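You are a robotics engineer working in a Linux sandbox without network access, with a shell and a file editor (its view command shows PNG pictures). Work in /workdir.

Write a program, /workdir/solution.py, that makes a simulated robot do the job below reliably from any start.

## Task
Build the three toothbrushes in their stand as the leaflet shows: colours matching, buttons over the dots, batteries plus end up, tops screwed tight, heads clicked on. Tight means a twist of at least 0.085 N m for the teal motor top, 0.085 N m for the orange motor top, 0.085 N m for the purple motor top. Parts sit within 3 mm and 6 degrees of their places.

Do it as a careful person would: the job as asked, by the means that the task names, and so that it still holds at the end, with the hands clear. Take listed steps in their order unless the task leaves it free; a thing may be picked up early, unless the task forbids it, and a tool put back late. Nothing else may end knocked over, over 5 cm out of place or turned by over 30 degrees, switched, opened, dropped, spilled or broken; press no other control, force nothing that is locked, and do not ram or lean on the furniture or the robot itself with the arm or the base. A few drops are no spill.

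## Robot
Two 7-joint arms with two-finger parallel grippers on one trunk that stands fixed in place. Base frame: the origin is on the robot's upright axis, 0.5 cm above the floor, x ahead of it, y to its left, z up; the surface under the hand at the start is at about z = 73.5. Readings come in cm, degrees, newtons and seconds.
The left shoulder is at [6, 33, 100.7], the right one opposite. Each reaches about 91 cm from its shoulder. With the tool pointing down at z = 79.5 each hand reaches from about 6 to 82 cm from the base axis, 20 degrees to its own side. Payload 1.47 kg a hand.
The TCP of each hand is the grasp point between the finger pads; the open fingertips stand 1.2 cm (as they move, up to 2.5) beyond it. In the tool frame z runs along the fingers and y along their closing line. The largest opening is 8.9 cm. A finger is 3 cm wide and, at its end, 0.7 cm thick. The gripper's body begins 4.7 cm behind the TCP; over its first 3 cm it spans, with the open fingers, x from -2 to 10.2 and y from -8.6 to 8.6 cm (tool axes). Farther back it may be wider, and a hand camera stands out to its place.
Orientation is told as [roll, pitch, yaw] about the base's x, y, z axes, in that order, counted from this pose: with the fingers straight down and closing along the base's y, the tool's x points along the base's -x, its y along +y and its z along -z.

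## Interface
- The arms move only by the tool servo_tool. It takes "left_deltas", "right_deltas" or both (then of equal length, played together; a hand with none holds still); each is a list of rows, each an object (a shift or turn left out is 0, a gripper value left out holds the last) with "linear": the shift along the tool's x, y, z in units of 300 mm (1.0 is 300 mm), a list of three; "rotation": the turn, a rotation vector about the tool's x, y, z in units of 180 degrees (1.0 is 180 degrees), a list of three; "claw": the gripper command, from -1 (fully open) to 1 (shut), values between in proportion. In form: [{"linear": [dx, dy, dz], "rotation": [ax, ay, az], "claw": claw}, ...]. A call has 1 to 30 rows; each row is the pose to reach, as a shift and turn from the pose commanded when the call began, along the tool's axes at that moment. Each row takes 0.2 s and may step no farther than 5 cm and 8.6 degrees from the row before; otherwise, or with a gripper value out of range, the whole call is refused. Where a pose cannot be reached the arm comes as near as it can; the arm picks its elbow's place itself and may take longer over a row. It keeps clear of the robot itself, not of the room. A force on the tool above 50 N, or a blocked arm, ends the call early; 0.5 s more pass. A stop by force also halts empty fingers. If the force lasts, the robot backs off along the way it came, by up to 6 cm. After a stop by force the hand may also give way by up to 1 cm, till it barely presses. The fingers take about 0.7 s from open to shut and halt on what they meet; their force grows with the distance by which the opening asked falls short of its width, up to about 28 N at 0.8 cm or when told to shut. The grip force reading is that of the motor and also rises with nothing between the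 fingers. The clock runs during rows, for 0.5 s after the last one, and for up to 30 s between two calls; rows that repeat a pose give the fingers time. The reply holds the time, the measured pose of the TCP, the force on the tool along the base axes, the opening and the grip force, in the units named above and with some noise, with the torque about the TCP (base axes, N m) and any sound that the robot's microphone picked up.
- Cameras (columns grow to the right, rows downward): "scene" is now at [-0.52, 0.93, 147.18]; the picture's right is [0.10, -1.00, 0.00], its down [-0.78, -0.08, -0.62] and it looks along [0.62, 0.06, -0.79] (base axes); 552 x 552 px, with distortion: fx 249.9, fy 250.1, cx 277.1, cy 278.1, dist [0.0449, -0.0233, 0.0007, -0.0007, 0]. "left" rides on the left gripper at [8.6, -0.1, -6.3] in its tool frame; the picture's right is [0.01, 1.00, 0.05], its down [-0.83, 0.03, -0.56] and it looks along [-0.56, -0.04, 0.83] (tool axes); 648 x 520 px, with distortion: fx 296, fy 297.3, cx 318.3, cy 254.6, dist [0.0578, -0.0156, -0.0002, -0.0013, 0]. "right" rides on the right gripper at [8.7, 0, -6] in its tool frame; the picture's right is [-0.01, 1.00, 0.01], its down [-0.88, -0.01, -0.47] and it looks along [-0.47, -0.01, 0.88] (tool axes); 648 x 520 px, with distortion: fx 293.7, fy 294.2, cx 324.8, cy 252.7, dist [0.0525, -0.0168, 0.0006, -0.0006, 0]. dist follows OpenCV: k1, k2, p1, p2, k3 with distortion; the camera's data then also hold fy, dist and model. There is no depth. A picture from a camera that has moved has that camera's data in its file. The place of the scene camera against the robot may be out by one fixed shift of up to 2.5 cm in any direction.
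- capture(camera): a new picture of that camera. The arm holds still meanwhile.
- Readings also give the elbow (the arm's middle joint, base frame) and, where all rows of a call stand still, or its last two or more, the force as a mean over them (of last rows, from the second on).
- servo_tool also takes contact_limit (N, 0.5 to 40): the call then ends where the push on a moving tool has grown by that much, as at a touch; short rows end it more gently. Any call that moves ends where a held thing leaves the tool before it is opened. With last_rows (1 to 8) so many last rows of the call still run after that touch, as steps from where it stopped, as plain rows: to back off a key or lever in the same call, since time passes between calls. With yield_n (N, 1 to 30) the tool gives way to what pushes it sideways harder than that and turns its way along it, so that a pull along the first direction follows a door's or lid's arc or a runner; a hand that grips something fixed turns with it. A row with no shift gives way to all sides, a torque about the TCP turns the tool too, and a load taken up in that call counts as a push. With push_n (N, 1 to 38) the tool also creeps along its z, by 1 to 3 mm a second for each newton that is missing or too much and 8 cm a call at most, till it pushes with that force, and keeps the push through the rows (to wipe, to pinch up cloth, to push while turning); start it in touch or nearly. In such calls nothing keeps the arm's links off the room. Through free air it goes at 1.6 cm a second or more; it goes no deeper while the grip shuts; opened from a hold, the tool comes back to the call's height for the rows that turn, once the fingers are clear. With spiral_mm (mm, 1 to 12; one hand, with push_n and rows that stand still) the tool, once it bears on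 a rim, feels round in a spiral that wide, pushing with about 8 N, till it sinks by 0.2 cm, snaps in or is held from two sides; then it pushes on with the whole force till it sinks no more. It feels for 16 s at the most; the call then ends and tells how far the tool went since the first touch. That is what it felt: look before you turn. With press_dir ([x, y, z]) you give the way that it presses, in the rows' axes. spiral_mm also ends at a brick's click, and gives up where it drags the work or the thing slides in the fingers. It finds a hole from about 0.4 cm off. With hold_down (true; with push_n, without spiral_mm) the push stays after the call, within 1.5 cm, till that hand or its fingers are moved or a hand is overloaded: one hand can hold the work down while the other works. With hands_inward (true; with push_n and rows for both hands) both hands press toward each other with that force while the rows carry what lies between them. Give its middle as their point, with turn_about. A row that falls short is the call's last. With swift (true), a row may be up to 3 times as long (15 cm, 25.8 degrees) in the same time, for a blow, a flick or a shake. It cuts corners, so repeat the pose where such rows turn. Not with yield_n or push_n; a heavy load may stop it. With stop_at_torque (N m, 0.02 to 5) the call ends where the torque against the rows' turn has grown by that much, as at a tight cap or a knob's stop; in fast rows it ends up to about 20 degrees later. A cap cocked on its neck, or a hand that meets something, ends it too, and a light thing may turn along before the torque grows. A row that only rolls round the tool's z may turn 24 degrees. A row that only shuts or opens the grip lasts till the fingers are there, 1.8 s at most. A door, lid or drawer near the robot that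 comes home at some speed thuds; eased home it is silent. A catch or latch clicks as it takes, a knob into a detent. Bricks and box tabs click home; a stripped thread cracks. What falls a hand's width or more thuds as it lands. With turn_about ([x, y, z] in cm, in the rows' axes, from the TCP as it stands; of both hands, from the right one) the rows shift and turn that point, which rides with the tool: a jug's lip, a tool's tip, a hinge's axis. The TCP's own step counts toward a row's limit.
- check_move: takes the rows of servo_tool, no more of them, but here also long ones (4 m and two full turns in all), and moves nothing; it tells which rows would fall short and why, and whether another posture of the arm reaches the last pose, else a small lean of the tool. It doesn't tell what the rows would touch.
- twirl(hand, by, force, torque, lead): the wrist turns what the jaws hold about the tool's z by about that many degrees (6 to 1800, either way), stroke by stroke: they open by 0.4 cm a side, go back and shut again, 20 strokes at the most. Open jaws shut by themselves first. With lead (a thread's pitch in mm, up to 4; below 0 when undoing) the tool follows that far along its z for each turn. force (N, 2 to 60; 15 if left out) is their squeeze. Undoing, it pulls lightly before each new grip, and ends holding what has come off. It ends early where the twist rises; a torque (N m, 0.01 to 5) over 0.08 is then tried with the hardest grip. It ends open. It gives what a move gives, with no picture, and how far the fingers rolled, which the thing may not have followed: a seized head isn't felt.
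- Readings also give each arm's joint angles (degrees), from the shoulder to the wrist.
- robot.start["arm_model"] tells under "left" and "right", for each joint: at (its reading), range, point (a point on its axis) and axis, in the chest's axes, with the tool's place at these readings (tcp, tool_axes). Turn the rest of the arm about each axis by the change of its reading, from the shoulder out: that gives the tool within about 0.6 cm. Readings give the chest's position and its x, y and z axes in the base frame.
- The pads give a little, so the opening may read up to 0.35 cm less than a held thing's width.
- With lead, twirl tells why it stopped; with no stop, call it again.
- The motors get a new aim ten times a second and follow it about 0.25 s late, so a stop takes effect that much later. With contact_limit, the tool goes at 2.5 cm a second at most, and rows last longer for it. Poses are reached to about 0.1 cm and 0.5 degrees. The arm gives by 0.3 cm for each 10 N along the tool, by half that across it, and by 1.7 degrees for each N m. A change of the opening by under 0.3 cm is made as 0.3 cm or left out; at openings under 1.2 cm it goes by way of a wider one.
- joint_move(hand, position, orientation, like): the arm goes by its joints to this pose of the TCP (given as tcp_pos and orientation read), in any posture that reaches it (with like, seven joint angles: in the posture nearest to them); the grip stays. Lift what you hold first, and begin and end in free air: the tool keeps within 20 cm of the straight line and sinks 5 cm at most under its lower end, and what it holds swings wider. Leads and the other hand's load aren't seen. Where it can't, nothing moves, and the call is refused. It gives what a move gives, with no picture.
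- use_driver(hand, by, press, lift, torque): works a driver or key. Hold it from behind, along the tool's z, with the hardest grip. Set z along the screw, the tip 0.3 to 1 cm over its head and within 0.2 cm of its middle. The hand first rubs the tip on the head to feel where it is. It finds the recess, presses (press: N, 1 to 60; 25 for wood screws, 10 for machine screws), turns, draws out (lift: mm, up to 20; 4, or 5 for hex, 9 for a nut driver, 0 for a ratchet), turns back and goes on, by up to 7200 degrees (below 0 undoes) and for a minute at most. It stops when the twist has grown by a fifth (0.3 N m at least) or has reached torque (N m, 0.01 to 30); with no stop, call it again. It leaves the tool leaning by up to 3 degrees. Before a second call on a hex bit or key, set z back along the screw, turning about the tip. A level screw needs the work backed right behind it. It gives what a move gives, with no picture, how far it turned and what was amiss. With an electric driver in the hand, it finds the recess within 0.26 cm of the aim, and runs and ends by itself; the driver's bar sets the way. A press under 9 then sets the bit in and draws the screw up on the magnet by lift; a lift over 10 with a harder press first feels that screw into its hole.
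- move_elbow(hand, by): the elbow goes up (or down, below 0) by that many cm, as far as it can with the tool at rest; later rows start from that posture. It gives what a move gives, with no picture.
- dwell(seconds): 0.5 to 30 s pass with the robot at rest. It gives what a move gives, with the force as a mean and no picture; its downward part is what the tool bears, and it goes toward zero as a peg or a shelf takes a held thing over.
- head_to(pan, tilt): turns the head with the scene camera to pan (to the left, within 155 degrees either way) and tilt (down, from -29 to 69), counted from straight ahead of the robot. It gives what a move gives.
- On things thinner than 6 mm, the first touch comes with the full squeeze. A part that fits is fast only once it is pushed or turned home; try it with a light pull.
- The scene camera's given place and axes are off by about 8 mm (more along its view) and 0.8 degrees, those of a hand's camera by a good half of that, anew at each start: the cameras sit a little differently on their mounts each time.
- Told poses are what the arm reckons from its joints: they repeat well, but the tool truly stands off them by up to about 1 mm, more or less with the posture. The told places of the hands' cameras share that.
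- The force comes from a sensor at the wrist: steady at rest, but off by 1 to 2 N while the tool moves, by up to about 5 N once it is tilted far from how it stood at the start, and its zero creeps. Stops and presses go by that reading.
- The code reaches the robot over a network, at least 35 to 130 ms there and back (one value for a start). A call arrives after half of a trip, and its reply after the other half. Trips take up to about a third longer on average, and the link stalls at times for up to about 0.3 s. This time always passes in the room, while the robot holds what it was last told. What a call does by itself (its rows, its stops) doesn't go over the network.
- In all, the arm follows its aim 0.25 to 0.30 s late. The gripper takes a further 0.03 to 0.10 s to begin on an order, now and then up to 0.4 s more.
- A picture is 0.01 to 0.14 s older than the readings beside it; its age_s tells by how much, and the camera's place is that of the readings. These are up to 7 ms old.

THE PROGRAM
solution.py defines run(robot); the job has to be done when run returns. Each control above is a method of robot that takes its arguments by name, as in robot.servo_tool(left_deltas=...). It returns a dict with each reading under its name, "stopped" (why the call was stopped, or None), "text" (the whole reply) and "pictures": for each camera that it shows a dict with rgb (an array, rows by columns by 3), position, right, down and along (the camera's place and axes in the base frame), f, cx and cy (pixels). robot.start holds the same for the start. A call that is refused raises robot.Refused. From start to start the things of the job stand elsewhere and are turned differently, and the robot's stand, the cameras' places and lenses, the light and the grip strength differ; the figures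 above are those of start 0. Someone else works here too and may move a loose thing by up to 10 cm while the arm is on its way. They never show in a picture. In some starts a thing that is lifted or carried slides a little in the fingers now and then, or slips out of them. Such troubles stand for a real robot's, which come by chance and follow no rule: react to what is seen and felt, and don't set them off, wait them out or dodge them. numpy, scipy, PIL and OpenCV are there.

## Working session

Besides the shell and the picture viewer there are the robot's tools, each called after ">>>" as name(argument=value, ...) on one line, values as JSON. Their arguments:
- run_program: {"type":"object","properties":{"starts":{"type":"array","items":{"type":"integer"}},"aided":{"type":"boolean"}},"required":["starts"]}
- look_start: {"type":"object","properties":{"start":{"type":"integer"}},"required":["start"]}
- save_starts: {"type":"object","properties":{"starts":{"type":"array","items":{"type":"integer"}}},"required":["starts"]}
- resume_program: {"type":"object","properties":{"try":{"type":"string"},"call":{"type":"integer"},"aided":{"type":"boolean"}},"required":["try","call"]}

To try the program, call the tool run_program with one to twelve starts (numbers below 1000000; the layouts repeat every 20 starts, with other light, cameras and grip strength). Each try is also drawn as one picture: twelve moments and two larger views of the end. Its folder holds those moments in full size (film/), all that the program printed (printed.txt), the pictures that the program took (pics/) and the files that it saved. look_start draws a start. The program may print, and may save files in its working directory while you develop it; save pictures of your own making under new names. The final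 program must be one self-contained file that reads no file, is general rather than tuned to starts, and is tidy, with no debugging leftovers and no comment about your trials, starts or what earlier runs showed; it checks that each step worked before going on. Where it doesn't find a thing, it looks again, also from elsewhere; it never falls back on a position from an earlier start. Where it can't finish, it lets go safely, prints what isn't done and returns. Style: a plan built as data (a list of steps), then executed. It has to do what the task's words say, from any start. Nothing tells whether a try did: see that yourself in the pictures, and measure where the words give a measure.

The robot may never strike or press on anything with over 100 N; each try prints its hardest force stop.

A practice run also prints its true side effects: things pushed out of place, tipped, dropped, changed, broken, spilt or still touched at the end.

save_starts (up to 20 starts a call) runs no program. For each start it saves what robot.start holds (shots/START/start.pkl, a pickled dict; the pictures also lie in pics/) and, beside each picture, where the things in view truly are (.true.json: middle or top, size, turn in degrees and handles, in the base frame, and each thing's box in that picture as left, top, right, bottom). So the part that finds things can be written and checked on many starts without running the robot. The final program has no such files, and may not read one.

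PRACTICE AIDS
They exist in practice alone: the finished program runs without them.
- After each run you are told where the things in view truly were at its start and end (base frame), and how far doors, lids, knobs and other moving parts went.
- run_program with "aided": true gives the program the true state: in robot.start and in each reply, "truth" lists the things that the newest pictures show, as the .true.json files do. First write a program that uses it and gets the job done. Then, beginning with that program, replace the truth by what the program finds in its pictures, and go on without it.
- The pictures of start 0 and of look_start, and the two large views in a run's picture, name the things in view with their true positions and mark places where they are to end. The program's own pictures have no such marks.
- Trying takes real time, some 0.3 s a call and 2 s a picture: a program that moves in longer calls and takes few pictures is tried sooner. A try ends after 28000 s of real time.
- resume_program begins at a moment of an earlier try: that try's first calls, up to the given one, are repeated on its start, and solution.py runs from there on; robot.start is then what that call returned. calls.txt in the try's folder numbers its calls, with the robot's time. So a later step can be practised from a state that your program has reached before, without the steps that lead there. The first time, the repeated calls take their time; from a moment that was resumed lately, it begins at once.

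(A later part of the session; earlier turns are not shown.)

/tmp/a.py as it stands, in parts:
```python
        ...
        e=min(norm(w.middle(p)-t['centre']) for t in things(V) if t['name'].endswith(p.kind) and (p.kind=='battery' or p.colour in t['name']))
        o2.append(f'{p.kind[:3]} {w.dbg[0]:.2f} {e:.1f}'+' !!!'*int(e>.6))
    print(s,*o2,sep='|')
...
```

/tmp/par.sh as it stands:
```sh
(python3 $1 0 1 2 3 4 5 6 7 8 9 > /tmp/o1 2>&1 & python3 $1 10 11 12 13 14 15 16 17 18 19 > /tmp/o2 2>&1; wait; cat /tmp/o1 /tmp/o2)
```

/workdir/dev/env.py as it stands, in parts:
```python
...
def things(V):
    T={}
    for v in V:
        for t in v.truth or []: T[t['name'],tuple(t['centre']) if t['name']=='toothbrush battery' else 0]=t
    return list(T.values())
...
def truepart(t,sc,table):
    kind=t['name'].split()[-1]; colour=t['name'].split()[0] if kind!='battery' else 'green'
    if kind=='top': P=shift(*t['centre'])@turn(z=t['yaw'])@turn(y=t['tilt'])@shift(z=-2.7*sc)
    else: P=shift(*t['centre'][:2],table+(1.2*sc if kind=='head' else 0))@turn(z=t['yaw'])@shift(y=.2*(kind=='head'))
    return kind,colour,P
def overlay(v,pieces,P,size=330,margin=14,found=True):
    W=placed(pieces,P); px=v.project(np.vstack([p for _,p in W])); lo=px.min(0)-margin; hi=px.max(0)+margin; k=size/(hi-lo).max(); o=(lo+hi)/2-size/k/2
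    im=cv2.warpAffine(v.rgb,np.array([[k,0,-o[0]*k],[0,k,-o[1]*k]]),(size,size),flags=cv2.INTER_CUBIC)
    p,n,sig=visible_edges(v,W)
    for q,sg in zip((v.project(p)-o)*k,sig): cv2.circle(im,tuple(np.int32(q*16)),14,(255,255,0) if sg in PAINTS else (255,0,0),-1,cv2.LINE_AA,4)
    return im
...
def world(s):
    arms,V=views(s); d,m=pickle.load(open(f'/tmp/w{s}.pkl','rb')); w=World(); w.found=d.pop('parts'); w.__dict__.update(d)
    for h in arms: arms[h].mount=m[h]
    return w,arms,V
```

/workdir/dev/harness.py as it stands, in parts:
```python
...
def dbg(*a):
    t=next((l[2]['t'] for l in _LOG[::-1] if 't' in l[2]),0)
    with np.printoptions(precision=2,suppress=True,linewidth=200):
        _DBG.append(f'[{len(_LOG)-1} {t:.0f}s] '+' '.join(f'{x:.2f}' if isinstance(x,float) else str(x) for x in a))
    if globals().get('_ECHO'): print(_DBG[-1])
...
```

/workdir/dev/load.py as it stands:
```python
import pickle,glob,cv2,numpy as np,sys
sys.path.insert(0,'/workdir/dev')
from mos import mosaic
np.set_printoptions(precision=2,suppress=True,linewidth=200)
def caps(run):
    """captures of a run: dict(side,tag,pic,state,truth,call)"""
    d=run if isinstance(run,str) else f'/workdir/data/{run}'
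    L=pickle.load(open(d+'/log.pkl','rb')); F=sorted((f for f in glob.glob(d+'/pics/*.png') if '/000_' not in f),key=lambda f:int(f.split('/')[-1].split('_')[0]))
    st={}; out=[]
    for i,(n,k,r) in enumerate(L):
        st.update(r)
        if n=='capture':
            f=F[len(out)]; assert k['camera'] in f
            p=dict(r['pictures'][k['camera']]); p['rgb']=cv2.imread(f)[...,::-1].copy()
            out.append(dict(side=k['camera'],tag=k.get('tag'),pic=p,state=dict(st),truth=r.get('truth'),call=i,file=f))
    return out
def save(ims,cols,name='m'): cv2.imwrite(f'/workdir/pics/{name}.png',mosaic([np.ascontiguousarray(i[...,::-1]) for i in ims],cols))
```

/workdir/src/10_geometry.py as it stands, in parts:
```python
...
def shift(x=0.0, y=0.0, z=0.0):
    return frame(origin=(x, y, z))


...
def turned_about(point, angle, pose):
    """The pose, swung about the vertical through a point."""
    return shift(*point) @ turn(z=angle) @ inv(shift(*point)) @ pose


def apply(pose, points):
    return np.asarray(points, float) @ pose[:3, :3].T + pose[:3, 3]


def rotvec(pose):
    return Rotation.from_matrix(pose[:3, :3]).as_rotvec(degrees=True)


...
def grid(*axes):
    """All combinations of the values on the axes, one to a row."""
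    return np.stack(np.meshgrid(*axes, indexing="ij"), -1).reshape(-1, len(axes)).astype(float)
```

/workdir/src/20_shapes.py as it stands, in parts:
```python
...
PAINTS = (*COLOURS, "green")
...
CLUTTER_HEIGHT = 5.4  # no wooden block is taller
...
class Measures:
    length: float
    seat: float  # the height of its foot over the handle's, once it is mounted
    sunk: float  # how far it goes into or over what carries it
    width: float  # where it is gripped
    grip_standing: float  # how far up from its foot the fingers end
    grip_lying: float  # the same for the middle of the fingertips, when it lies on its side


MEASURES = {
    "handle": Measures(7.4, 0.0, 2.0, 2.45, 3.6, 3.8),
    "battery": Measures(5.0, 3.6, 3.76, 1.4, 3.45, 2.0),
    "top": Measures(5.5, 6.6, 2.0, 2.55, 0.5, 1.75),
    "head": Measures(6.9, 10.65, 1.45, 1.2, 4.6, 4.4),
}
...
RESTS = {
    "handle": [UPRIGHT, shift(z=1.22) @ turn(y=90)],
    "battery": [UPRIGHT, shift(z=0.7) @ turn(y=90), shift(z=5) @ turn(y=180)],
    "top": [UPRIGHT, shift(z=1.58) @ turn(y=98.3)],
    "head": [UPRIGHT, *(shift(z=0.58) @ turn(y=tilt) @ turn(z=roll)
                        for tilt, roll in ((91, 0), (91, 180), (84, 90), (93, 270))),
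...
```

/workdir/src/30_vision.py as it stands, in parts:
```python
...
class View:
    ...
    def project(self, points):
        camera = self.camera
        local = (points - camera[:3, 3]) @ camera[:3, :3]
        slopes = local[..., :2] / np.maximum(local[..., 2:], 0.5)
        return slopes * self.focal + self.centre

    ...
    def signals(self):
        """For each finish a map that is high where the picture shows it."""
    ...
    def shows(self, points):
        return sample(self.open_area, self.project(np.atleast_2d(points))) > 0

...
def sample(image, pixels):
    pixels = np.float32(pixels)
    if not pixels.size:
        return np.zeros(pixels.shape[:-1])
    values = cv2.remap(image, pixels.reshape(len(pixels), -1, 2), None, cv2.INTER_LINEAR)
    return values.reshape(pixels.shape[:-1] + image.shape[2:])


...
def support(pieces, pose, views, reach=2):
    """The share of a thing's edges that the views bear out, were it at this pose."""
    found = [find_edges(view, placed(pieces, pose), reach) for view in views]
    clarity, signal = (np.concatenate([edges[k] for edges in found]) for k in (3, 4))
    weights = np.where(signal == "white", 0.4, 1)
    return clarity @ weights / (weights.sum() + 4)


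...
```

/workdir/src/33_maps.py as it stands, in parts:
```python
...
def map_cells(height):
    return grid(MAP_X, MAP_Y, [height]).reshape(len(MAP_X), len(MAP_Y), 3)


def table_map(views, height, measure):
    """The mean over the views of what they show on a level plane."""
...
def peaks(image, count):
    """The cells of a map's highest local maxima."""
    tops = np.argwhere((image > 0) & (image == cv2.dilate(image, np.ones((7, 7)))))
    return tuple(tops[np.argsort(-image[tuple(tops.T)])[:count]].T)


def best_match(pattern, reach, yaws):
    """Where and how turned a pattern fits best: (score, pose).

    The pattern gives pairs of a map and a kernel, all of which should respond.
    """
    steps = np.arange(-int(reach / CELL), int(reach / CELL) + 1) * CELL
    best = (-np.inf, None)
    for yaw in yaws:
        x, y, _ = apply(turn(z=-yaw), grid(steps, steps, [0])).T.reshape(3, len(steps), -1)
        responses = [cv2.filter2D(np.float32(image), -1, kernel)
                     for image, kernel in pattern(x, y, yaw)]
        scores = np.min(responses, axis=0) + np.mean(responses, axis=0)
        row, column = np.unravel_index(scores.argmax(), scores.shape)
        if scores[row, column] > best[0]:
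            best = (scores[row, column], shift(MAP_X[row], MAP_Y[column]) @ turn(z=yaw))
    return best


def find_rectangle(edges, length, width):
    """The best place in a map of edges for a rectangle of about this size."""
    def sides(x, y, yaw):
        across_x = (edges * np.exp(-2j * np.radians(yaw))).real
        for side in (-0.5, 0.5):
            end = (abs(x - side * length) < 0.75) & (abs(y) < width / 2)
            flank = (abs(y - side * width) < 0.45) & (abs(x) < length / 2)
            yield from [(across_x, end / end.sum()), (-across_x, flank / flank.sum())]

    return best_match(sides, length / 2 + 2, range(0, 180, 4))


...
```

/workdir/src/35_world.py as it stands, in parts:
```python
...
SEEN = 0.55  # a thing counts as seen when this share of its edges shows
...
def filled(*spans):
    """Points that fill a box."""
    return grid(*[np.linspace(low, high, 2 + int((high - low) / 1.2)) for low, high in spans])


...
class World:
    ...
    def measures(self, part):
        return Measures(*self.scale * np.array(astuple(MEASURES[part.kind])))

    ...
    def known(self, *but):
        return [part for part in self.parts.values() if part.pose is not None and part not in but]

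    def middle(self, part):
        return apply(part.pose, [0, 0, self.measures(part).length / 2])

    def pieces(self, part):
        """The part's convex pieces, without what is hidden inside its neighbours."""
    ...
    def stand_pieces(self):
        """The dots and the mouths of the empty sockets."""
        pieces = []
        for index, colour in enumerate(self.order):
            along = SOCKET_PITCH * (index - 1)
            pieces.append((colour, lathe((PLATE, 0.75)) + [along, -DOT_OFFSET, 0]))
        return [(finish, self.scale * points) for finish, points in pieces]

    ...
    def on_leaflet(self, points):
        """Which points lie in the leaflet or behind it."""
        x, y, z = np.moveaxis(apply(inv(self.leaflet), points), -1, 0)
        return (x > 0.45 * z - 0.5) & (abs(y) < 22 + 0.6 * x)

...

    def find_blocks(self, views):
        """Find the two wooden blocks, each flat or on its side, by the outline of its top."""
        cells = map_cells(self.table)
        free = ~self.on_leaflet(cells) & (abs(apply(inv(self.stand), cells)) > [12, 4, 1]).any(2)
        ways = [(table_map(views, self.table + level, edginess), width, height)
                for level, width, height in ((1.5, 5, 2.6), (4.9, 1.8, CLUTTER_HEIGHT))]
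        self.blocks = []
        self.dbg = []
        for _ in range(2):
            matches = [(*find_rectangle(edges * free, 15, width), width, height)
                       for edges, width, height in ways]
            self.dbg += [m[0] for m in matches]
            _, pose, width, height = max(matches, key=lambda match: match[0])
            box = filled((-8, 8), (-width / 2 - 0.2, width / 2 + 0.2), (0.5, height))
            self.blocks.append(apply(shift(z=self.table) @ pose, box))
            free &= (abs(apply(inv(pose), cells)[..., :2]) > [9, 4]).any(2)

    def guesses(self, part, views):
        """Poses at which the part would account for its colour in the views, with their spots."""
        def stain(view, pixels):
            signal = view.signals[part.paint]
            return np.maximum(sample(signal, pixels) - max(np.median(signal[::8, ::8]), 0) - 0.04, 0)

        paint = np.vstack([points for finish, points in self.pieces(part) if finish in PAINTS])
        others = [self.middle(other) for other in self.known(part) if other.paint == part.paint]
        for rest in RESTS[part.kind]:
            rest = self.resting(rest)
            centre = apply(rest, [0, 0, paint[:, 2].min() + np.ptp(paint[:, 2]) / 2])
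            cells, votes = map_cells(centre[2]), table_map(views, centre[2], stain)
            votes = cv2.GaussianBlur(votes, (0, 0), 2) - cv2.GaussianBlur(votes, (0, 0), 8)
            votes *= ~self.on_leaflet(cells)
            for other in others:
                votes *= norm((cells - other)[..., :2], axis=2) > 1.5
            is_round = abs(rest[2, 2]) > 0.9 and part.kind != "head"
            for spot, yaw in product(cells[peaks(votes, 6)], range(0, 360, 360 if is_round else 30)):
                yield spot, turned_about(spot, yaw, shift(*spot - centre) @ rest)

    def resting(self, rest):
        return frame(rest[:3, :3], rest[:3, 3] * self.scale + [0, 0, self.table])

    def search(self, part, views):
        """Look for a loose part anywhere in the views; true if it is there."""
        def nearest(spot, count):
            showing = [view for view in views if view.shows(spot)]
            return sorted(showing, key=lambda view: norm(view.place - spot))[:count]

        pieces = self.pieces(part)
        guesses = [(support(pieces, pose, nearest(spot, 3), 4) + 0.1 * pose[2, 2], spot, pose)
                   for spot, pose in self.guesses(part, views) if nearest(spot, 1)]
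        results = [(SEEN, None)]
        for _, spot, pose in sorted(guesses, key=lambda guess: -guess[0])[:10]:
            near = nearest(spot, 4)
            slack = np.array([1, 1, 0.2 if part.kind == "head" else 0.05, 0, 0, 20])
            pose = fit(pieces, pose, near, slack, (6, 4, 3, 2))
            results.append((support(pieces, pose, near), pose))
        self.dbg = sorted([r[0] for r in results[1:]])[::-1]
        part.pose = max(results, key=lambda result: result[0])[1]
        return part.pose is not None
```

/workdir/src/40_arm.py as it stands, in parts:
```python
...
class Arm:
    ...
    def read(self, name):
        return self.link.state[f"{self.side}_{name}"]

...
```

View /workdir/pics/m.png

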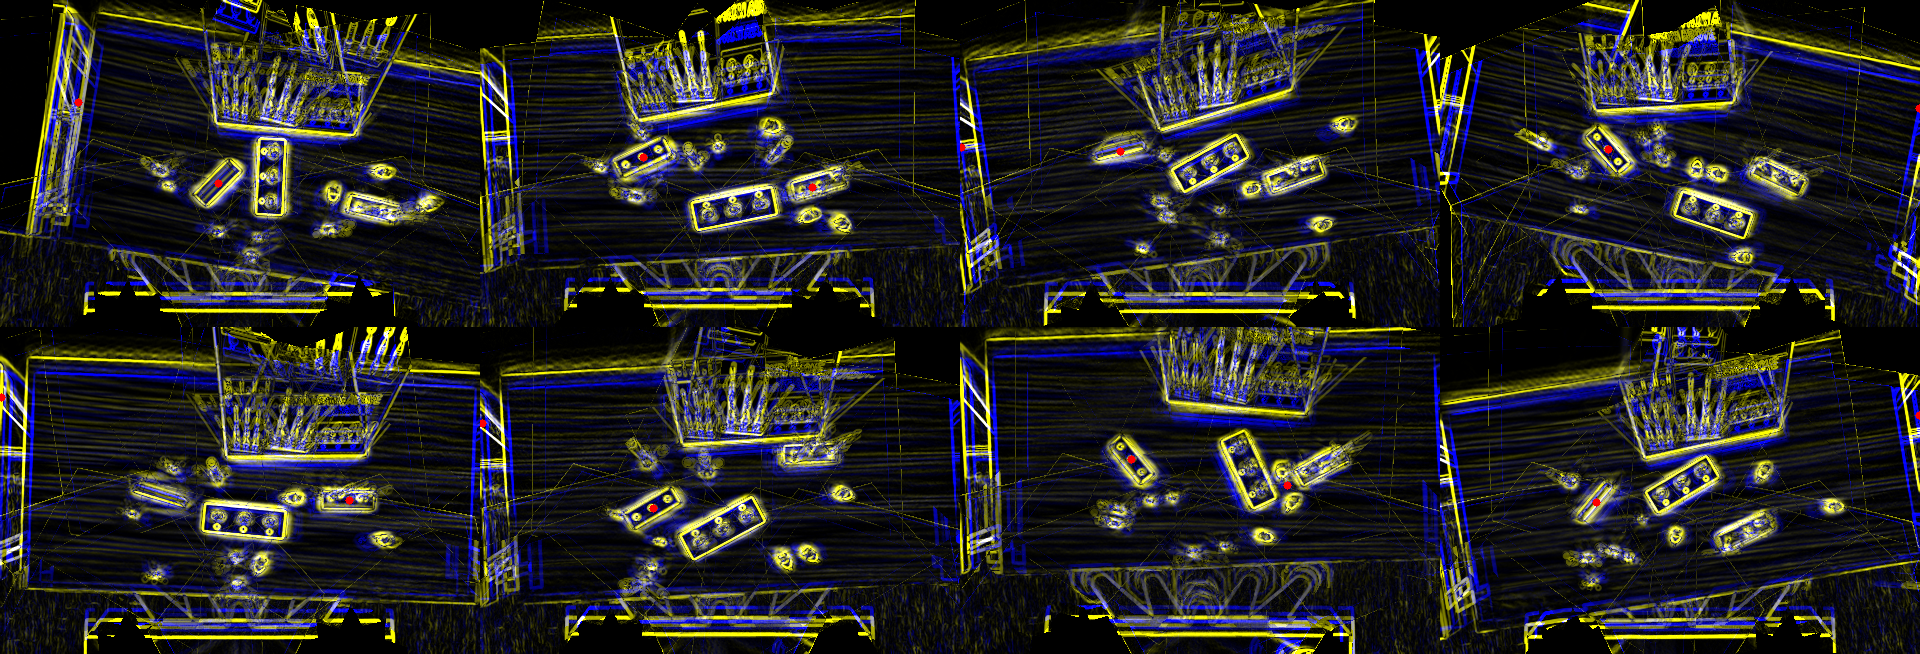

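```bash
cd /workdir && python3 - <<'E'
p='/workdir/src/33_maps.py'; s=open(p).read()
s=s.replace('def best_match(pattern, reach, yaws):','def best_match(pattern, reach, yaws, where=True):')
s=s.replace('scores = np.min(responses, axis=0) + np.mean(responses, axis=0)','scores = where * (np.min(responses, axis=0) + np.mean(responses, axis=0))')
s=s.replace('def find_rectangle(edges, length, width):','def find_rectangle(edges, length, width, where):')
s=s.replace('range(0, 180, 4))','range(0, 180, 4), where)')
open(p,'w').write(s)
p='/workdir/src/35_world.py'; s=open(p).read()
a=s.index('    def find_blocks'); b=s.index('    def resting')
s=s[:a]+'''    def find_blocks(self, views):
        """Find the block under the heads, then the other, flat or on its side, by their tops."""
        cells = map_cells(self.table)
        free = ~self.on_leaflet(cells) & (abs(apply(inv(self.stand), cells)) > [13, 5, 1]).any(2)
        flat, raised = ((table_map(views, self.table + level, edginess), width, height)
                        for level, width, height in ((1.4, 5, 2.6), (4.9, 1.8, CLUTTER_HEIGHT)))
        heads = [part for part in self.known() if part.kind == "head"]
        self.blocks = []
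        self.dbg = []
        for ways, parts, reach in (([flat], heads, 5), ([flat, raised], self.known(), 20)):
            near = np.any([norm(cells - part.pose[:3, 3], axis=2) < reach for part in parts], axis=0)
            matches = [(*find_rectangle(edges * free, 15, width, near), width, height)
                       for edges, width, height in ways]
            self.dbg += [m[0] for m in matches]
            _, pose, width, height = max(matches, key=lambda match: match[0] + match[3] / 30)
            box = filled((-8, 8), (-width / 2 - 0.2, width / 2 + 0.2), (0.5, height))
            self.blocks.append(apply(shift(z=self.table) @ pose, box))
            free &= (abs(apply(inv(pose), cells)[..., :2]) > [9, 4]).any(2)

    def guesses(self, part, views):
        """Spots at which the views show the part's colour, each with the poses to try there."""
        def stain(view, pixels):
            signal = view.signals[part.paint]
            return np.maximum(sample(signal, pixels) - max(np.median(signal[::8, ::8]) + 0.04, 0), 0)

        paint = next(points for finish, points in self.pieces(part) if finish in PAINTS)
        others = [self.middle(other) for other in self.known(part) if other.paint == part.paint]
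        for rest in RESTS[part.kind]:
            rest = self.resting(rest)
            centre = apply(rest, [0, 0, self.measures(part).painted])
            cells, votes = map_cells(centre[2]), table_map(views, centre[2], stain)
            votes = cv2.GaussianBlur(votes, (0, 0), 2) - cv2.GaussianBlur(votes, (0, 0), 8)
            votes *= ~self.on_leaflet(cells)
            for other in others:
                votes *= norm((cells - other)[..., :2], axis=2) > 1.5
            yaws = [0] if abs(rest[2, 2]) > 0.9 and part.kind != "head" else range(0, 360, 30)
            for spot in cells[peaks(votes, 12 if len(yaws) == 1 else 6)]:
                yield spot, [turned_about(spot, yaw, shift(*spot - centre) @ rest) for yaw in yaws]

'''+s[b:]
s=s.replace('''        paint = next(points for finish, points in self.pieces(part) if finish in PAINTS)
''','')
s=s.replace('''        pieces = self.pieces(part)
        guesses = [(support(pieces, pose, nearest(spot, 3), 4) + 0.1 * pose[2, 2], spot, pose)
                   for spot, pose in self.guesses(part, views) if nearest(spot, 1)]
        results = [(SEEN, None)]
''','''        pieces, guesses, results = self.pieces(part), [], [(SEEN, None)]
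        for spot, poses in self.guesses(part, views):
            if nearest(spot, 1):
                scores = [support(pieces, pose, nearest(spot, 3), 4) for pose in poses]
                guesses.append((max(scores), spot, poses[np.argmax(scores)]))
''')
open(p,'w').write(s)
p='/workdir/src/20_shapes.py'; s=open(p).read()
s=s.replace('''    length: float
''','''    length: float
    painted: float  # the height of the middle of its coloured area
''')
s=s.replace('Measures(7.4,','Measures(7.4, 3.5,').replace('Measures(5.0,','Measures(5.0, 4.0,').replace('Measures(5.5,','Measures(5.5, 1.1,').replace('Measures(6.9,','Measures(6.9, 1.8,')
open(p,'w').write(s)
E
export OMP_NUM_THREADS=1; bash /tmp/par.sh /tmp/a.py | sed 's/|han[^|]*[0-9]|han[^|]*[0-9]|han[^|!]*[0-9]|/|/; s/top 0\.9[^|!]*|//g; s/^\([0-9]*\) \[.*leaf \[[^]]*\]/   /'
```

```text
0|bat 0.89 0.1|bat 0.88 0.1|bat 0.87 0.1|hea 0.95 0.2|hea 0.92 0.3|hea 0.97 0.2
    0.0 0.1 True 0.3 True [0.55 0.68 0.21] 16
1|bat 0.88 0.1|bat 0.88 0.1|bat 0.75 0.1|hea 0.95 0.4|hea 0.80 0.3|hea 0.93 0.3
    0.0 0.4 True 0.2 True [0.36 0.59 0.21] 16
2|bat 0.85 0.0|orange brush's battery NONE [0.4] !!!|purple brush's battery NONE [0.4] !!!|teal brush's top NONE [0.44] !!!|hea 0.93 0.3|hea 0.93 0.3|hea 0.96 0.3
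    -1.0 0.2 True 3.2 True [0.17 0.66 0.39] 16
3|bat 0.90 0.1|bat 0.89 0.1|bat 0.77 0.1|hea 0.86 0.3|hea 0.94 0.3|hea 0.95 0.3
    0.0 0.1 True 0.3 True [0.48 0.8  0.22] 16
4|bat 0.91 0.1|bat 0.88 0.1|bat 0.85 0.1|hea 0.98 0.3|hea 0.95 0.3|hea 0.94 0.3
    0.0 0.2 True 0.3 True [0.29 0.46 0.29] 16
5|bat 0.91 0.1|bat 0.90 0.1|bat 0.83 0.1|hea 0.94 0.3|hea 0.94 0.3|hea 0.90 0.3
    0.0 0.2 True 0.1 True [0.54 0.7  0.21] 16
6|bat 0.96 0.1|bat 0.90 0.1|bat 0.86 0.1|hea 0.98 0.2|hea 0.92 0.2|hea 0.92 0.2
    -1.0 0.4 True 0.4 True [0.3  0.71 0.17] 15
7|bat 0.84 0.0|bat 0.76 0.1|purple brush's battery NONE [0.32] !!!|hea 0.91 0.3|hea 0.94 0.3|hea 0.96 0.4
    0.0 0.1 True 0.3 True [0.39 0.68 0.31] 16
8|bat 0.90 0.0|bat 0.87 0.1|bat 0.69 0.0|hea 0.95 0.2|hea 0.95 0.2|hea 0.93 0.2
    1.0 0.1 True 0.3 True [0.25 0.27 0.33] 16
9|bat 0.96 0.1|bat 0.95 0.1|bat 0.94 0.1|hea 0.94 0.2|hea 0.94 0.3|hea 0.96 0.3
    1.0 30.7 False 0.3 True [0.4  0.27 0.23] 16
10|bat 0.95 0.0|bat 0.90 0.1|bat 0.90 0.0|orange brush's top NONE [0.53] !!!|hea 0.97 0.2|hea 0.94 0.1|hea 0.95 0.2
    0.0 0.1 True 0.2 True [0.33 0.76 0.28] 16
11|bat 0.91 0.1|bat 0.90 0.1|bat 0.89 0.1|hea 0.93 0.1|hea 0.90 0.1|hea 0.98 0.2
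    0.0 0.4 True 0.2 True [0.57 0.52 0.2 ] 16
12|bat 0.95 0.0|bat 0.94 0.1|purple brush's battery NONE [0.38] !!!|hea 0.96 0.2|hea 0.97 0.3|hea 0.94 0.2
    0.0 51.6 True 0.4 True [0.28 0.18 0.22] 16
13|bat 0.88 0.2|bat 0.85 0.1|bat 0.78 0.1|hea 0.95 0.5|hea 0.93 0.3|hea 0.95 0.3
    0.0 0.4 True 0.2 True [0.23 0.52 0.25] 16
14|bat 0.70 0.2|bat 0.68 0.1|bat 0.67 0.1|top 0.66 3.0 !!!|hea 0.90 0.4|hea 0.70 0.3|hea 0.91 0.4
    -1.0 0.4 True 4.1 True [0.13 0.66 0.21] 16
15|bat 0.86 0.1|bat 0.80 0.1|bat 0.76 0.1|hea 0.90 0.3|hea 0.73 0.2|hea 0.96 0.2
    1.0 0.1 True 0.1 True [0.47 0.63 0.26] 16
16|bat 0.94 0.1|bat 0.83 0.1|bat 0.73 0.1|top 0.81 0.5|top 0.72 0.2|top 0.80 0.3|hea 0.74 0.3|hea 0.65 0.4|hea 0.57 0.3
    0.0 0.2 True 0.6 True [0.18 0.26 0.28] 16
17|bat 0.93 0.1|bat 0.91 0.1|bat 0.88 0.1|top 0.85 0.2|hea 0.96 0.2|hea 0.95 0.3|hea 0.93 0.2
    -2.0 0.4 True 0.2 True [0.26 0.73 0.3 ] 16
18|bat 0.93 0.0|bat 0.92 0.1|bat 0.79 0.0|top 0.63 3.2 !!!|hea 0.97 0.2|hea 0.95 0.2|hea 0.97 0.2
    0.0 0.1 True 0.3 True [0.37 0.74 0.19] 17
19|bat 0.84 0.1|bat 0.80 0.1|bat 0.73 0.1|hea 0.96 0.3|hea 0.92 0.4|hea 0.91 0.3
    0.0 0.6 True 0.3 True [0.4  0.51 0.2 ] 16
```

```bash
cd /workdir && cat > /tmp/b.py <<'E'
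import sys,time; sys.path.insert(0,'/workdir/dev')
from env import *
ims=[]
for s,kind,col in ((2,'battery','teal'),(7,'battery','teal'),(12,'battery','teal'),(2,'top','teal'),(10,'top','orange'),(14,'top','teal'),(14,'top','orange'),(18,'top','teal')):
    w,arms,V=world(s); S=[v for v in V if v.tag=='survey']; p=w.parts[kind,col]
    G=list(w.guesses(p,S))
    for t in things(V):
        if t['name'].endswith(kind) and (kind=='battery' or col in t['name']):
            c=np.array(t['centre'])+[0,0,1.5*(kind=='battery')]
            i=min(range(12 if kind=='top' else 0,len(G)),key=lambda i:norm(G[i][0]-c)); spot,poses=G[i]
            near=sorted([v for v in S if v.shows(c)],key=lambda v:norm(v.place-c))
            print(s,kind,c,i,spot-c,np.array([support(w.pieces(p),P,near[:3],4) for P in poses]),t['yaw'])
            if kind=='battery':
                print('   ',np.array([cv2.dilate(v.signals['green'],np.ones((9,9)))[tuple(np.int32(v.project(c))[::-1])] for v in near]),np.array([np.median(v.signals['green']) for v in near]))
                if norm(spot-c)>1:
                    for v in near[:6]: ims.append(overlay(v,w.pieces(p),truepart(t,1,w.table)[2],160))
            else:
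                for v in near[:3]: ims.append(overlay(v,w.pieces(p),max(poses,key=lambda P:support(w.pieces(p),P,near[:3],4)),160))
save(ims,12)
E
OMP_NUM_THREADS=1 python3 /tmp/b.py
```

```text
2 battery [40.2  6.6 77.2] 2 [0.3  0.6  0.01] [0.12] -43.0
    [-0.07  0.09 -0.07  0.3   0.18] [-0.11 -0.02 -0.14 -0.02 -0.13]
2 battery [38.7 -5.8 77.2] 1 [0.3  0.7  0.01] [0.18] 120.0
    [ 0.03 -0.    0.09  0.04  0.36] [-0.02 -0.11 -0.05 -0.14 -0.02]
2 battery [54.1 21.3 77.2] 0 [-0.1  -0.    0.01] [0.86] -39.0
    [0.04 0.32 0.21 0.31 0.3  0.34] [-0.02 -0.01 -0.14 -0.   -0.05 -0.02]
7 battery [52.8 23.2 78.3] 0 [-0.6  -0.7  -0.01] [0.21] 96.0
    [-0.03  0.28  0.23  0.19  0.07  0.26] [-0.11 -0.1  -0.13 -0.14 -0.13 -0.06]
7 battery [41.2 28.1 78.3] 2 [-0.1  -0.8  -0.01] [0.57] 128.0
    [0.01 0.29 0.3  0.23] [-0.11 -0.1  -0.06 -0.14]
7 battery [70.3 29.5 78.3] 1 [-0.4  -0.1  -0.01] [0.72] -13.0
    [0.19 0.26] [-0.13 -0.13]
12 battery [67.5 20.2 77.5] 0 [-0.6  -0.4   0.08] [0.47] -65.0
    [0.14 0.23 0.35 0.34 0.33] [-0.18 -0.14 -0.17 -0.17 -0.17]
12 battery [35.5 25.  77.5] 1 [ 0.2  -0.4   0.08] [0.71] -123.0
    [0.14 0.22 0.26 0.27] [-0.14 -0.16 -0.06 -0.17]
12 battery [53.8 32.2 77.5] 3 [-0.4  -0.7   0.08] [0.21] -47.0
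    [0.05 0.19 0.16 0.02 0.31] [-0.14 -0.16 -0.14 -0.18 -0.17]
2 top [ 58.4 -42.3  74.3] 12 [-0.2  -2.4   0.36] [0.33 0.34 0.26 0.33 0.21 0.18 0.25 0.31 0.26 0.32 0.37 0.32] 82.0
10 top [ 32.6 -18.4  75.3] 13 [ 0.4  -2.    0.25] [0.42 0.42 0.37 0.6  0.5  0.42 0.38 0.55 0.45 0.35 0.37 0.41] 91.0
14 top [ 46.8 -20.3  75.5] 12 [26.4 10.7  0.3] [0.   0.   0.   0.   0.   0.   0.14 0.   0.   0.   0.   0.  ] -111.0
14 top [ 66.3 -24.8  75.5] 12 [ 2.1 -0.1  0.3] [0.54 0.58 0.68 0.7  0.53 0.6  0.89 0.44 0.49 0.68 0.59 0.53] 180.0
18 top [ 61.4 -32.9  75.6] 12 [-0.8  -1.9   0.29] [0.66 0.64 0.9  0.67 0.58 0.62 0.55 0.54 0.6  0.59 0.55 0.68] 66.0
```

View /workdir/pics/m.png

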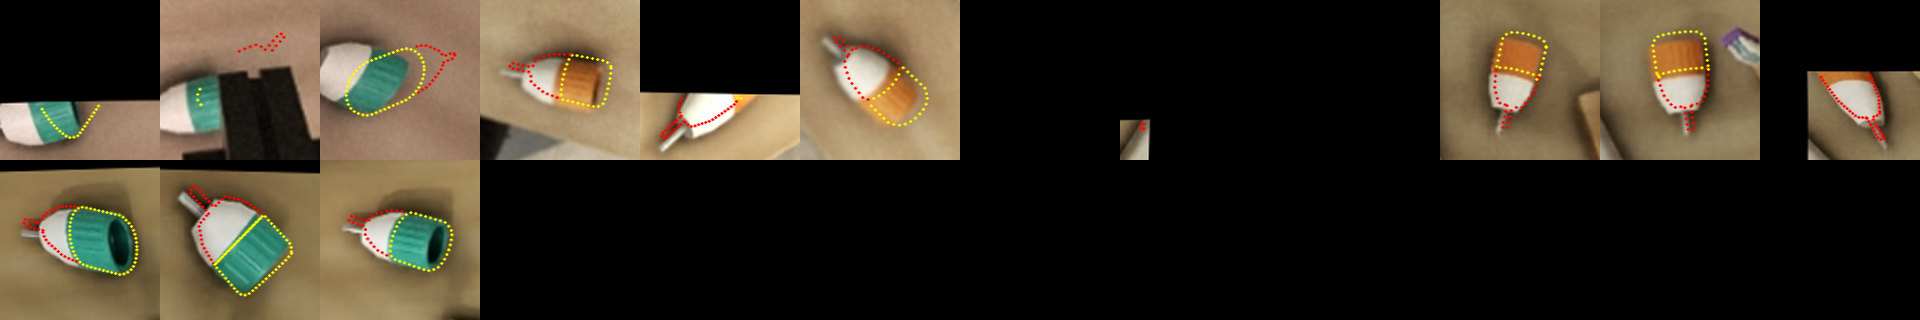

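```bash
cd /workdir && python3 - <<'E'
p='/workdir/src/35_world.py'; s=open(p).read()
a=s.index('    def search')
s=s[:a]+'''    def search(self, part, views):
        """Look for a loose part anywhere in the views; true if it is there."""
        pieces, results = self.pieces(part), [(SEEN, None)]
        for spot, poses in self.guesses(part, views):
            around = spot + grid((-1, 1), (-1, 1), [0])
            near = sorted((view for view in views if view.shows(around).all()),
                          key=lambda view: norm(view.place - spot))[:4]
            if near:
                for pose in sorted(poses, key=lambda pose: -support(pieces, pose, near, 7))[:2]:
                    pose = fit(pieces, pose, near, self.slack(part, 1), (12, 8, 5, 3, 2))
                    results.append((support(pieces, pose, near), pose))
        self.dbg = sorted([r[0] for r in results[1:]])[::-1]
        self.dbg2 = results[1:]
        part.pose = max(results, key=lambda result: result[0])[1]
        part.facing_known = False
        return part.pose is not None

    @staticmethod
    def slack(part, across):
        """How far a resting part may be off: heads stand on a block of uncertain height."""
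        return np.array([across, across, 0.15 if part.kind == "head" else 0.04, 0, 0, 20])
'''
s=s.replace("peaks(votes, 12 if len(yaws) == 1 else 6)","peaks(votes, 10 if len(yaws) == 1 else 5)")
open(p,'w').write(s)
p='/tmp/a.py'; s=open(p).read()
s=s.replace("""o2.append(f'{p.kind[:3]} {w.dbg[0]:.2f} {e:.1f}'+' !!!'*int(e>.6))""","""TT=[t['centre'] for t in things(V) if t['name'].endswith(p.kind) and (p.kind=='battery' or p.colour in t['name'])]
        fb=max([sc_ for sc_,P in w.dbg2 if min(norm(apply(P,[0,0,3])-c) for c in TT)>3.5] or [0])
        o2.append(f'{p.kind[:2]} {w.dbg[0]:.2f}/{fb:.2f}'.replace('0.','')+f' {e:.1f}!!!'*int(e>.6))""")
open(p,'w').write(s)
E
export OMP_NUM_THREADS=1; bash /tmp/par.sh /tmp/a.py | sed 's/^\([0-9]*\) \[.*leaf \[[^]]*\]/   /'
```

```text
0|ha 82/48|ha 85/30|ha 81/27|ba 89/35|ba 89/35|ba 89/35|to 92/35|to 97/57|to 97/33|he 96/43|he 93/41|he 96/37
    0.0 0.1 True 0.3 True [0.55 0.68 0.21] 20
1|ha 85/42|ha 88/28|ha 84/44|ba 87/37|ba 86/37|ba 88/37|to 97/42|to 91/54|to 97/29|he 95/39|he 79/39|he 94/42
    0.0 0.4 True 0.2 True [0.36 0.59 0.21] 21
2|ha 80/52|ha 90/34|ha 89/33|ba 85/39|ba 70/39|ba 68/39|to 95/41|to 94/39|to 96/38|he 93/42|he 93/34|he 96/40
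    -1.0 0.2 True 3.2 True [0.17 0.66 0.39] 21
3|ha 89/38|ha 81/33|ha 94/44|ba 90/38|ba 89/38|ba 77/38|to 94/45|to 95/46|to 97/45|he 89/38|he 94/43|he 96/36
    0.0 0.1 True 0.3 True [0.48 0.8  0.22] 20
4|ha 90/41|ha 98/34|ha 96/42|ba 91/27|ba 91/27|ba 91/27|to 98/39|to 97/36|to 97/48|he 98/40|he 95/31|he 94/37
    0.0 0.2 True 0.3 True [0.29 0.46 0.29] 22
5|ha 89/49|ha 91/33|ha 87/33|ba 92/39|ba 91/39|ba 91/39|to 97/36|to 97/42|to 98/34|he 94/52|he 96/32|he 85/42
    0.0 0.2 True 0.1 True [0.54 0.7  0.2 ] 21
6|ha 87/48|ha 77/29|ha 85/35|ba 95/42|ba 96/42|ba 96/42|to 98/40|to 96/37|to 97/38|he 98/49|he 93/37|he 92/40
    -1.0 0.4 True 0.4 True [0.3  0.71 0.17] 22
7|ha 69/43|ha 91/33|ha 90/30|ba 86/33|ba 84/33|ba 85/33|to 93/31|to 93/30|to 96/34|he 85/48|he 95/35|he 95/35
    0.0 0.1 True 0.3 True [0.39 0.68 0.31] 22
8|ha 73/52|ha 94/35|ha 84/52|ba 90/36|ba 87/36|ba 73/36|to 98/36|to 94/49|to 95/35|he 95/34|he 95/32|he 92/37
    1.0 0.1 True 0.3 True [0.25 0.27 0.33] 21
9|ha 92/49|ha 79/28|ha 97/47|ba 95/37|ba 95/37|ba 94/37|to 93/36|to 96/39|to 98/41|he 82/47|he 91/38|he 95/38
    1.0 30.7 False 0.3 True [0.4  0.27 0.23] 20
10|ha 89/40|ha 90/30|ha 88/38|ba 94/39|ba 90/39|ba 89/39|to 97/40|to 93/32|to 95/47|he 97/44|he 94/37|he 95/39
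    0.0 0.1 True 0.2 True [0.33 0.76 0.28] 21
11|ha 90/50|ha 92/27|ha 85/44|ba 92/44|ba 92/44|ba 92/44|to 96/48|to 93/47|to 96/37|he 93/37|he 94/47|he 98/45
    0.0 0.4 True 0.2 True [0.57 0.52 0.2 ] 20
12|ha 87/46|ha 78/40|ha 89/46|ba 94/39|ba 94/39|ba 94/39|to 98/40|to 94/28|to 98/44|he 95/36|he 98/35|he 92/38
    0.0 51.6 True 0.4 True [0.28 0.18 0.22] 21
13|ha 80/49|ha 90/29|ha 88/38|ba 88/40|ba 85/40|ba 77/40|to 98/39|to 96/42|to 98/44|he 95/34|he 92/37|he 95/38
    0.0 0.4 True 0.2 True [0.23 0.52 0.25] 22
14|ha 76/53|ha 86/26|ha 76/42|ba 73/45|ba 68/45|ba 68/45|to 97/40|to 92/37|to 96/35|he 77/40|he 72/36|he 92/42
    -1.0 0.4 True 4.1 True [0.13 0.66 0.21] 22
15|ha 71/45|ha 87/33|ha 87/33|ba 88/41|ba 86/41|ba 76/41|to 96/35|to 91/43|to 95/40|he 90/43|he 74/37|he 96/34
    1.0 0.1 True 0.1 True [0.47 0.63 0.26] 20
16|ha 84/44|ha 94/35|ha 80/46|ba 94/47|ba 94/47|ba 94/47|to 81/37|to 70/33|to 78/40|he 73/39|he 68/35|he 56/41
    0.0 0.2 True 0.6 True [0.18 0.26 0.28] 22
17|ha 87/52|ha 80/32|ha 91/47|ba 93/40|ba 91/40|ba 91/40|to 97/40|to 85/38|to 95/44|he 96/42|he 95/41|he 96/38
    -2.0 0.4 True 0.2 True [0.26 0.73 0.3 ] 22
18|ha 80/42|ha 96/32|ha 85/39|ba 93/32|ba 92/32|ba 91/32|to 98/43|to 96/35|to 97/37|he 98/38|he 95/47|he 97/37
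    0.0 0.1 True 0.3 True [0.37 0.74 0.19] 22
19|ha 93/49|ha 93/29|ha 91/35|ba 90/37|ba 90/37|ba 90/37|to 97/51|to 97/33|to 96/37|he 96/47|he 92/37|he 91/40
    0.0 0.6 True 0.3 True [0.4  0.51 0.2 ] 21
```

```bash
cd /workdir && python3 - <<'E'
p='/workdir/src/35_world.py'; s=open(p).read()
s=s.replace('''                    results.append((support(pieces, pose, near), pose))
''','''                    if not self.taken(apply(pose, [0, 0, self.measures(part).length / 2]), part):
                        results.append((support(pieces, pose, near), pose))
''')
s=s.replace('''        others = [self.middle(other) for other in self.known(part) if other.paint == part.paint]
''','')
s=s.replace('''            votes *= ~self.on_leaflet(cells)
            for other in others:
                votes *= norm((cells - other)[..., :2], axis=2) > 1.5
''','''            votes *= ~self.on_leaflet(cells) & ~self.taken(cells, part)
''')
s=s.replace('''    def resting(''','''    def taken(self, points, part):
        """Which points lie at another part of the same paint."""
        return np.any([norm((points - self.middle(other))[..., :2], axis=-1) < 1.5
                       for other in self.known(part) if other.paint == part.paint], axis=0)

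    def resting(''')
open(p,'w').write(s)
E
export OMP_NUM_THREADS=1; bash /tmp/par.sh /tmp/a.py | sed 's/^\([0-9]*\) \[.*leaf \[[^]]*\]/   /; s/|\(ha\|to\|he\) ..\/..//g' | paste - -
cat > /tmp/b.py <<'E'
import sys,time; sys.path.insert(0,'/workdir/dev')
from env import *
ims=[]
for s in (16,14):
    w,arms,V=world(s); S=[v for v in V if v.tag=='survey']
    print({h:(a.mount[:3,3],rotvec(a.mount)) for h,a in arms.items()},[v.focal for v in S[::6]])
    for key in (('top','orange'),('head','purple'),('handle','teal')):
        p=w.parts[key]; p.pose=w.found[key]; c=w.middle(p)
        near=sorted([v for v in S if v.shows(c)],key=lambda v:norm(v.place-c))
        for v in near[:3]: ims.append(overlay(v,w.pieces(p),p.pose,200))
    for v in [v for v in V if v.tag=='cal'][2:11]: ims.append(overlay(v,w.stand_pieces()[:1],w.stand,200))
save(ims,9)
E
python3 /tmp/b.py
```

```text
0|ba 89/35|ba 87/35|ba 77/35	    0.0 0.1 True 0.3 True [0.55 0.68 0.21] 20
1|ba 87/37|ba 86/37|ba 76/37	    0.0 0.4 True 0.2 True [0.36 0.59 0.21] 21
2|ba 85/39|ba 70/39|ba 68/39	    -1.0 0.2 True 3.2 True [0.17 0.66 0.39] 21
3|ba 90/38|ba 89/38|ba 77/38	    0.0 0.1 True 0.3 True [0.48 0.8  0.22] 20
4|ba 91/27|ba 89/27|ba 85/27	    0.0 0.2 True 0.3 True [0.29 0.46 0.29] 22
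5|ba 92/39|ba 90/39|ba 85/39	    0.0 0.2 True 0.1 True [0.54 0.7  0.21] 21
6|ba 95/42|ba 90/42|ba 87/42	    -1.0 0.4 True 0.4 True [0.3  0.71 0.17] 21
7|ba 86/33|ba 84/33|ba 76/33	    0.0 0.1 True 0.3 True [0.39 0.68 0.31] 21
8|ba 90/36|ba 87/36|ba 73/36	    1.0 0.1 True 0.3 True [0.25 0.27 0.33] 20
9|ba 95/37|ba 95/37|ba 89/37	    1.0 30.7 False 0.3 True [0.4  0.27 0.23] 21
10|ba 94/39|ba 90/39|ba 89/39	    0.0 0.1 True 0.2 True [0.33 0.76 0.28] 20
11|ba 92/44|ba 90/44|ba 90/44	    0.0 0.4 True 0.2 True [0.57 0.52 0.2 ] 20
12|ba 94/39|ba 94/39|ba 89/39	    0.0 51.6 True 0.4 True [0.28 0.18 0.22] 22
13|ba 88/40|ba 85/40|ba 77/40	    0.0 0.4 True 0.2 True [0.23 0.52 0.25] 21
14|ba 73/45|ba 68/45|ba 68/45	    -1.0 0.4 True 4.1 True [0.13 0.66 0.21] 21
15|ba 88/41|ba 86/41|ba 76/41	    1.0 0.1 True 0.1 True [0.47 0.63 0.26] 21
16|ba 94/47|ba 86/47|ba 72/47	    0.0 0.2 True 0.6 True [0.18 0.26 0.28] 22
17|ba 93/40|ba 91/40|ba 89/40	    -2.0 0.4 True 0.2 True [0.26 0.73 0.3 ] 21
18|ba 93/32|ba 92/32|ba 79/32	    0.0 0.1 True 0.3 True [0.37 0.74 0.19] 21
19|ba 90/37|ba 82/37|ba 78/37	    0.0 0.6 True 0.3 True [0.4  0.51 0.2 ] 21
{'left': (array([-0.08, -0.24, -0.86]), array([-0.23, -0.07,  0.09])), 'right': (array([-0.12, -0.09,  0.24]), array([ 0.23,  0.3 , -0.42]))} [array([294.2, 293.9]), array([288.3, 287.7])]
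{'left': (array([ 0.23,  0.15, -1.87]), array([0.36, 0.15, 0.24])), 'right': (array([ 0.35,  0.03, -0.16]), array([-0.45,  0.06, -0.19]))} [array([251.5, 251.2]), array([265.1, 264.9])]
```

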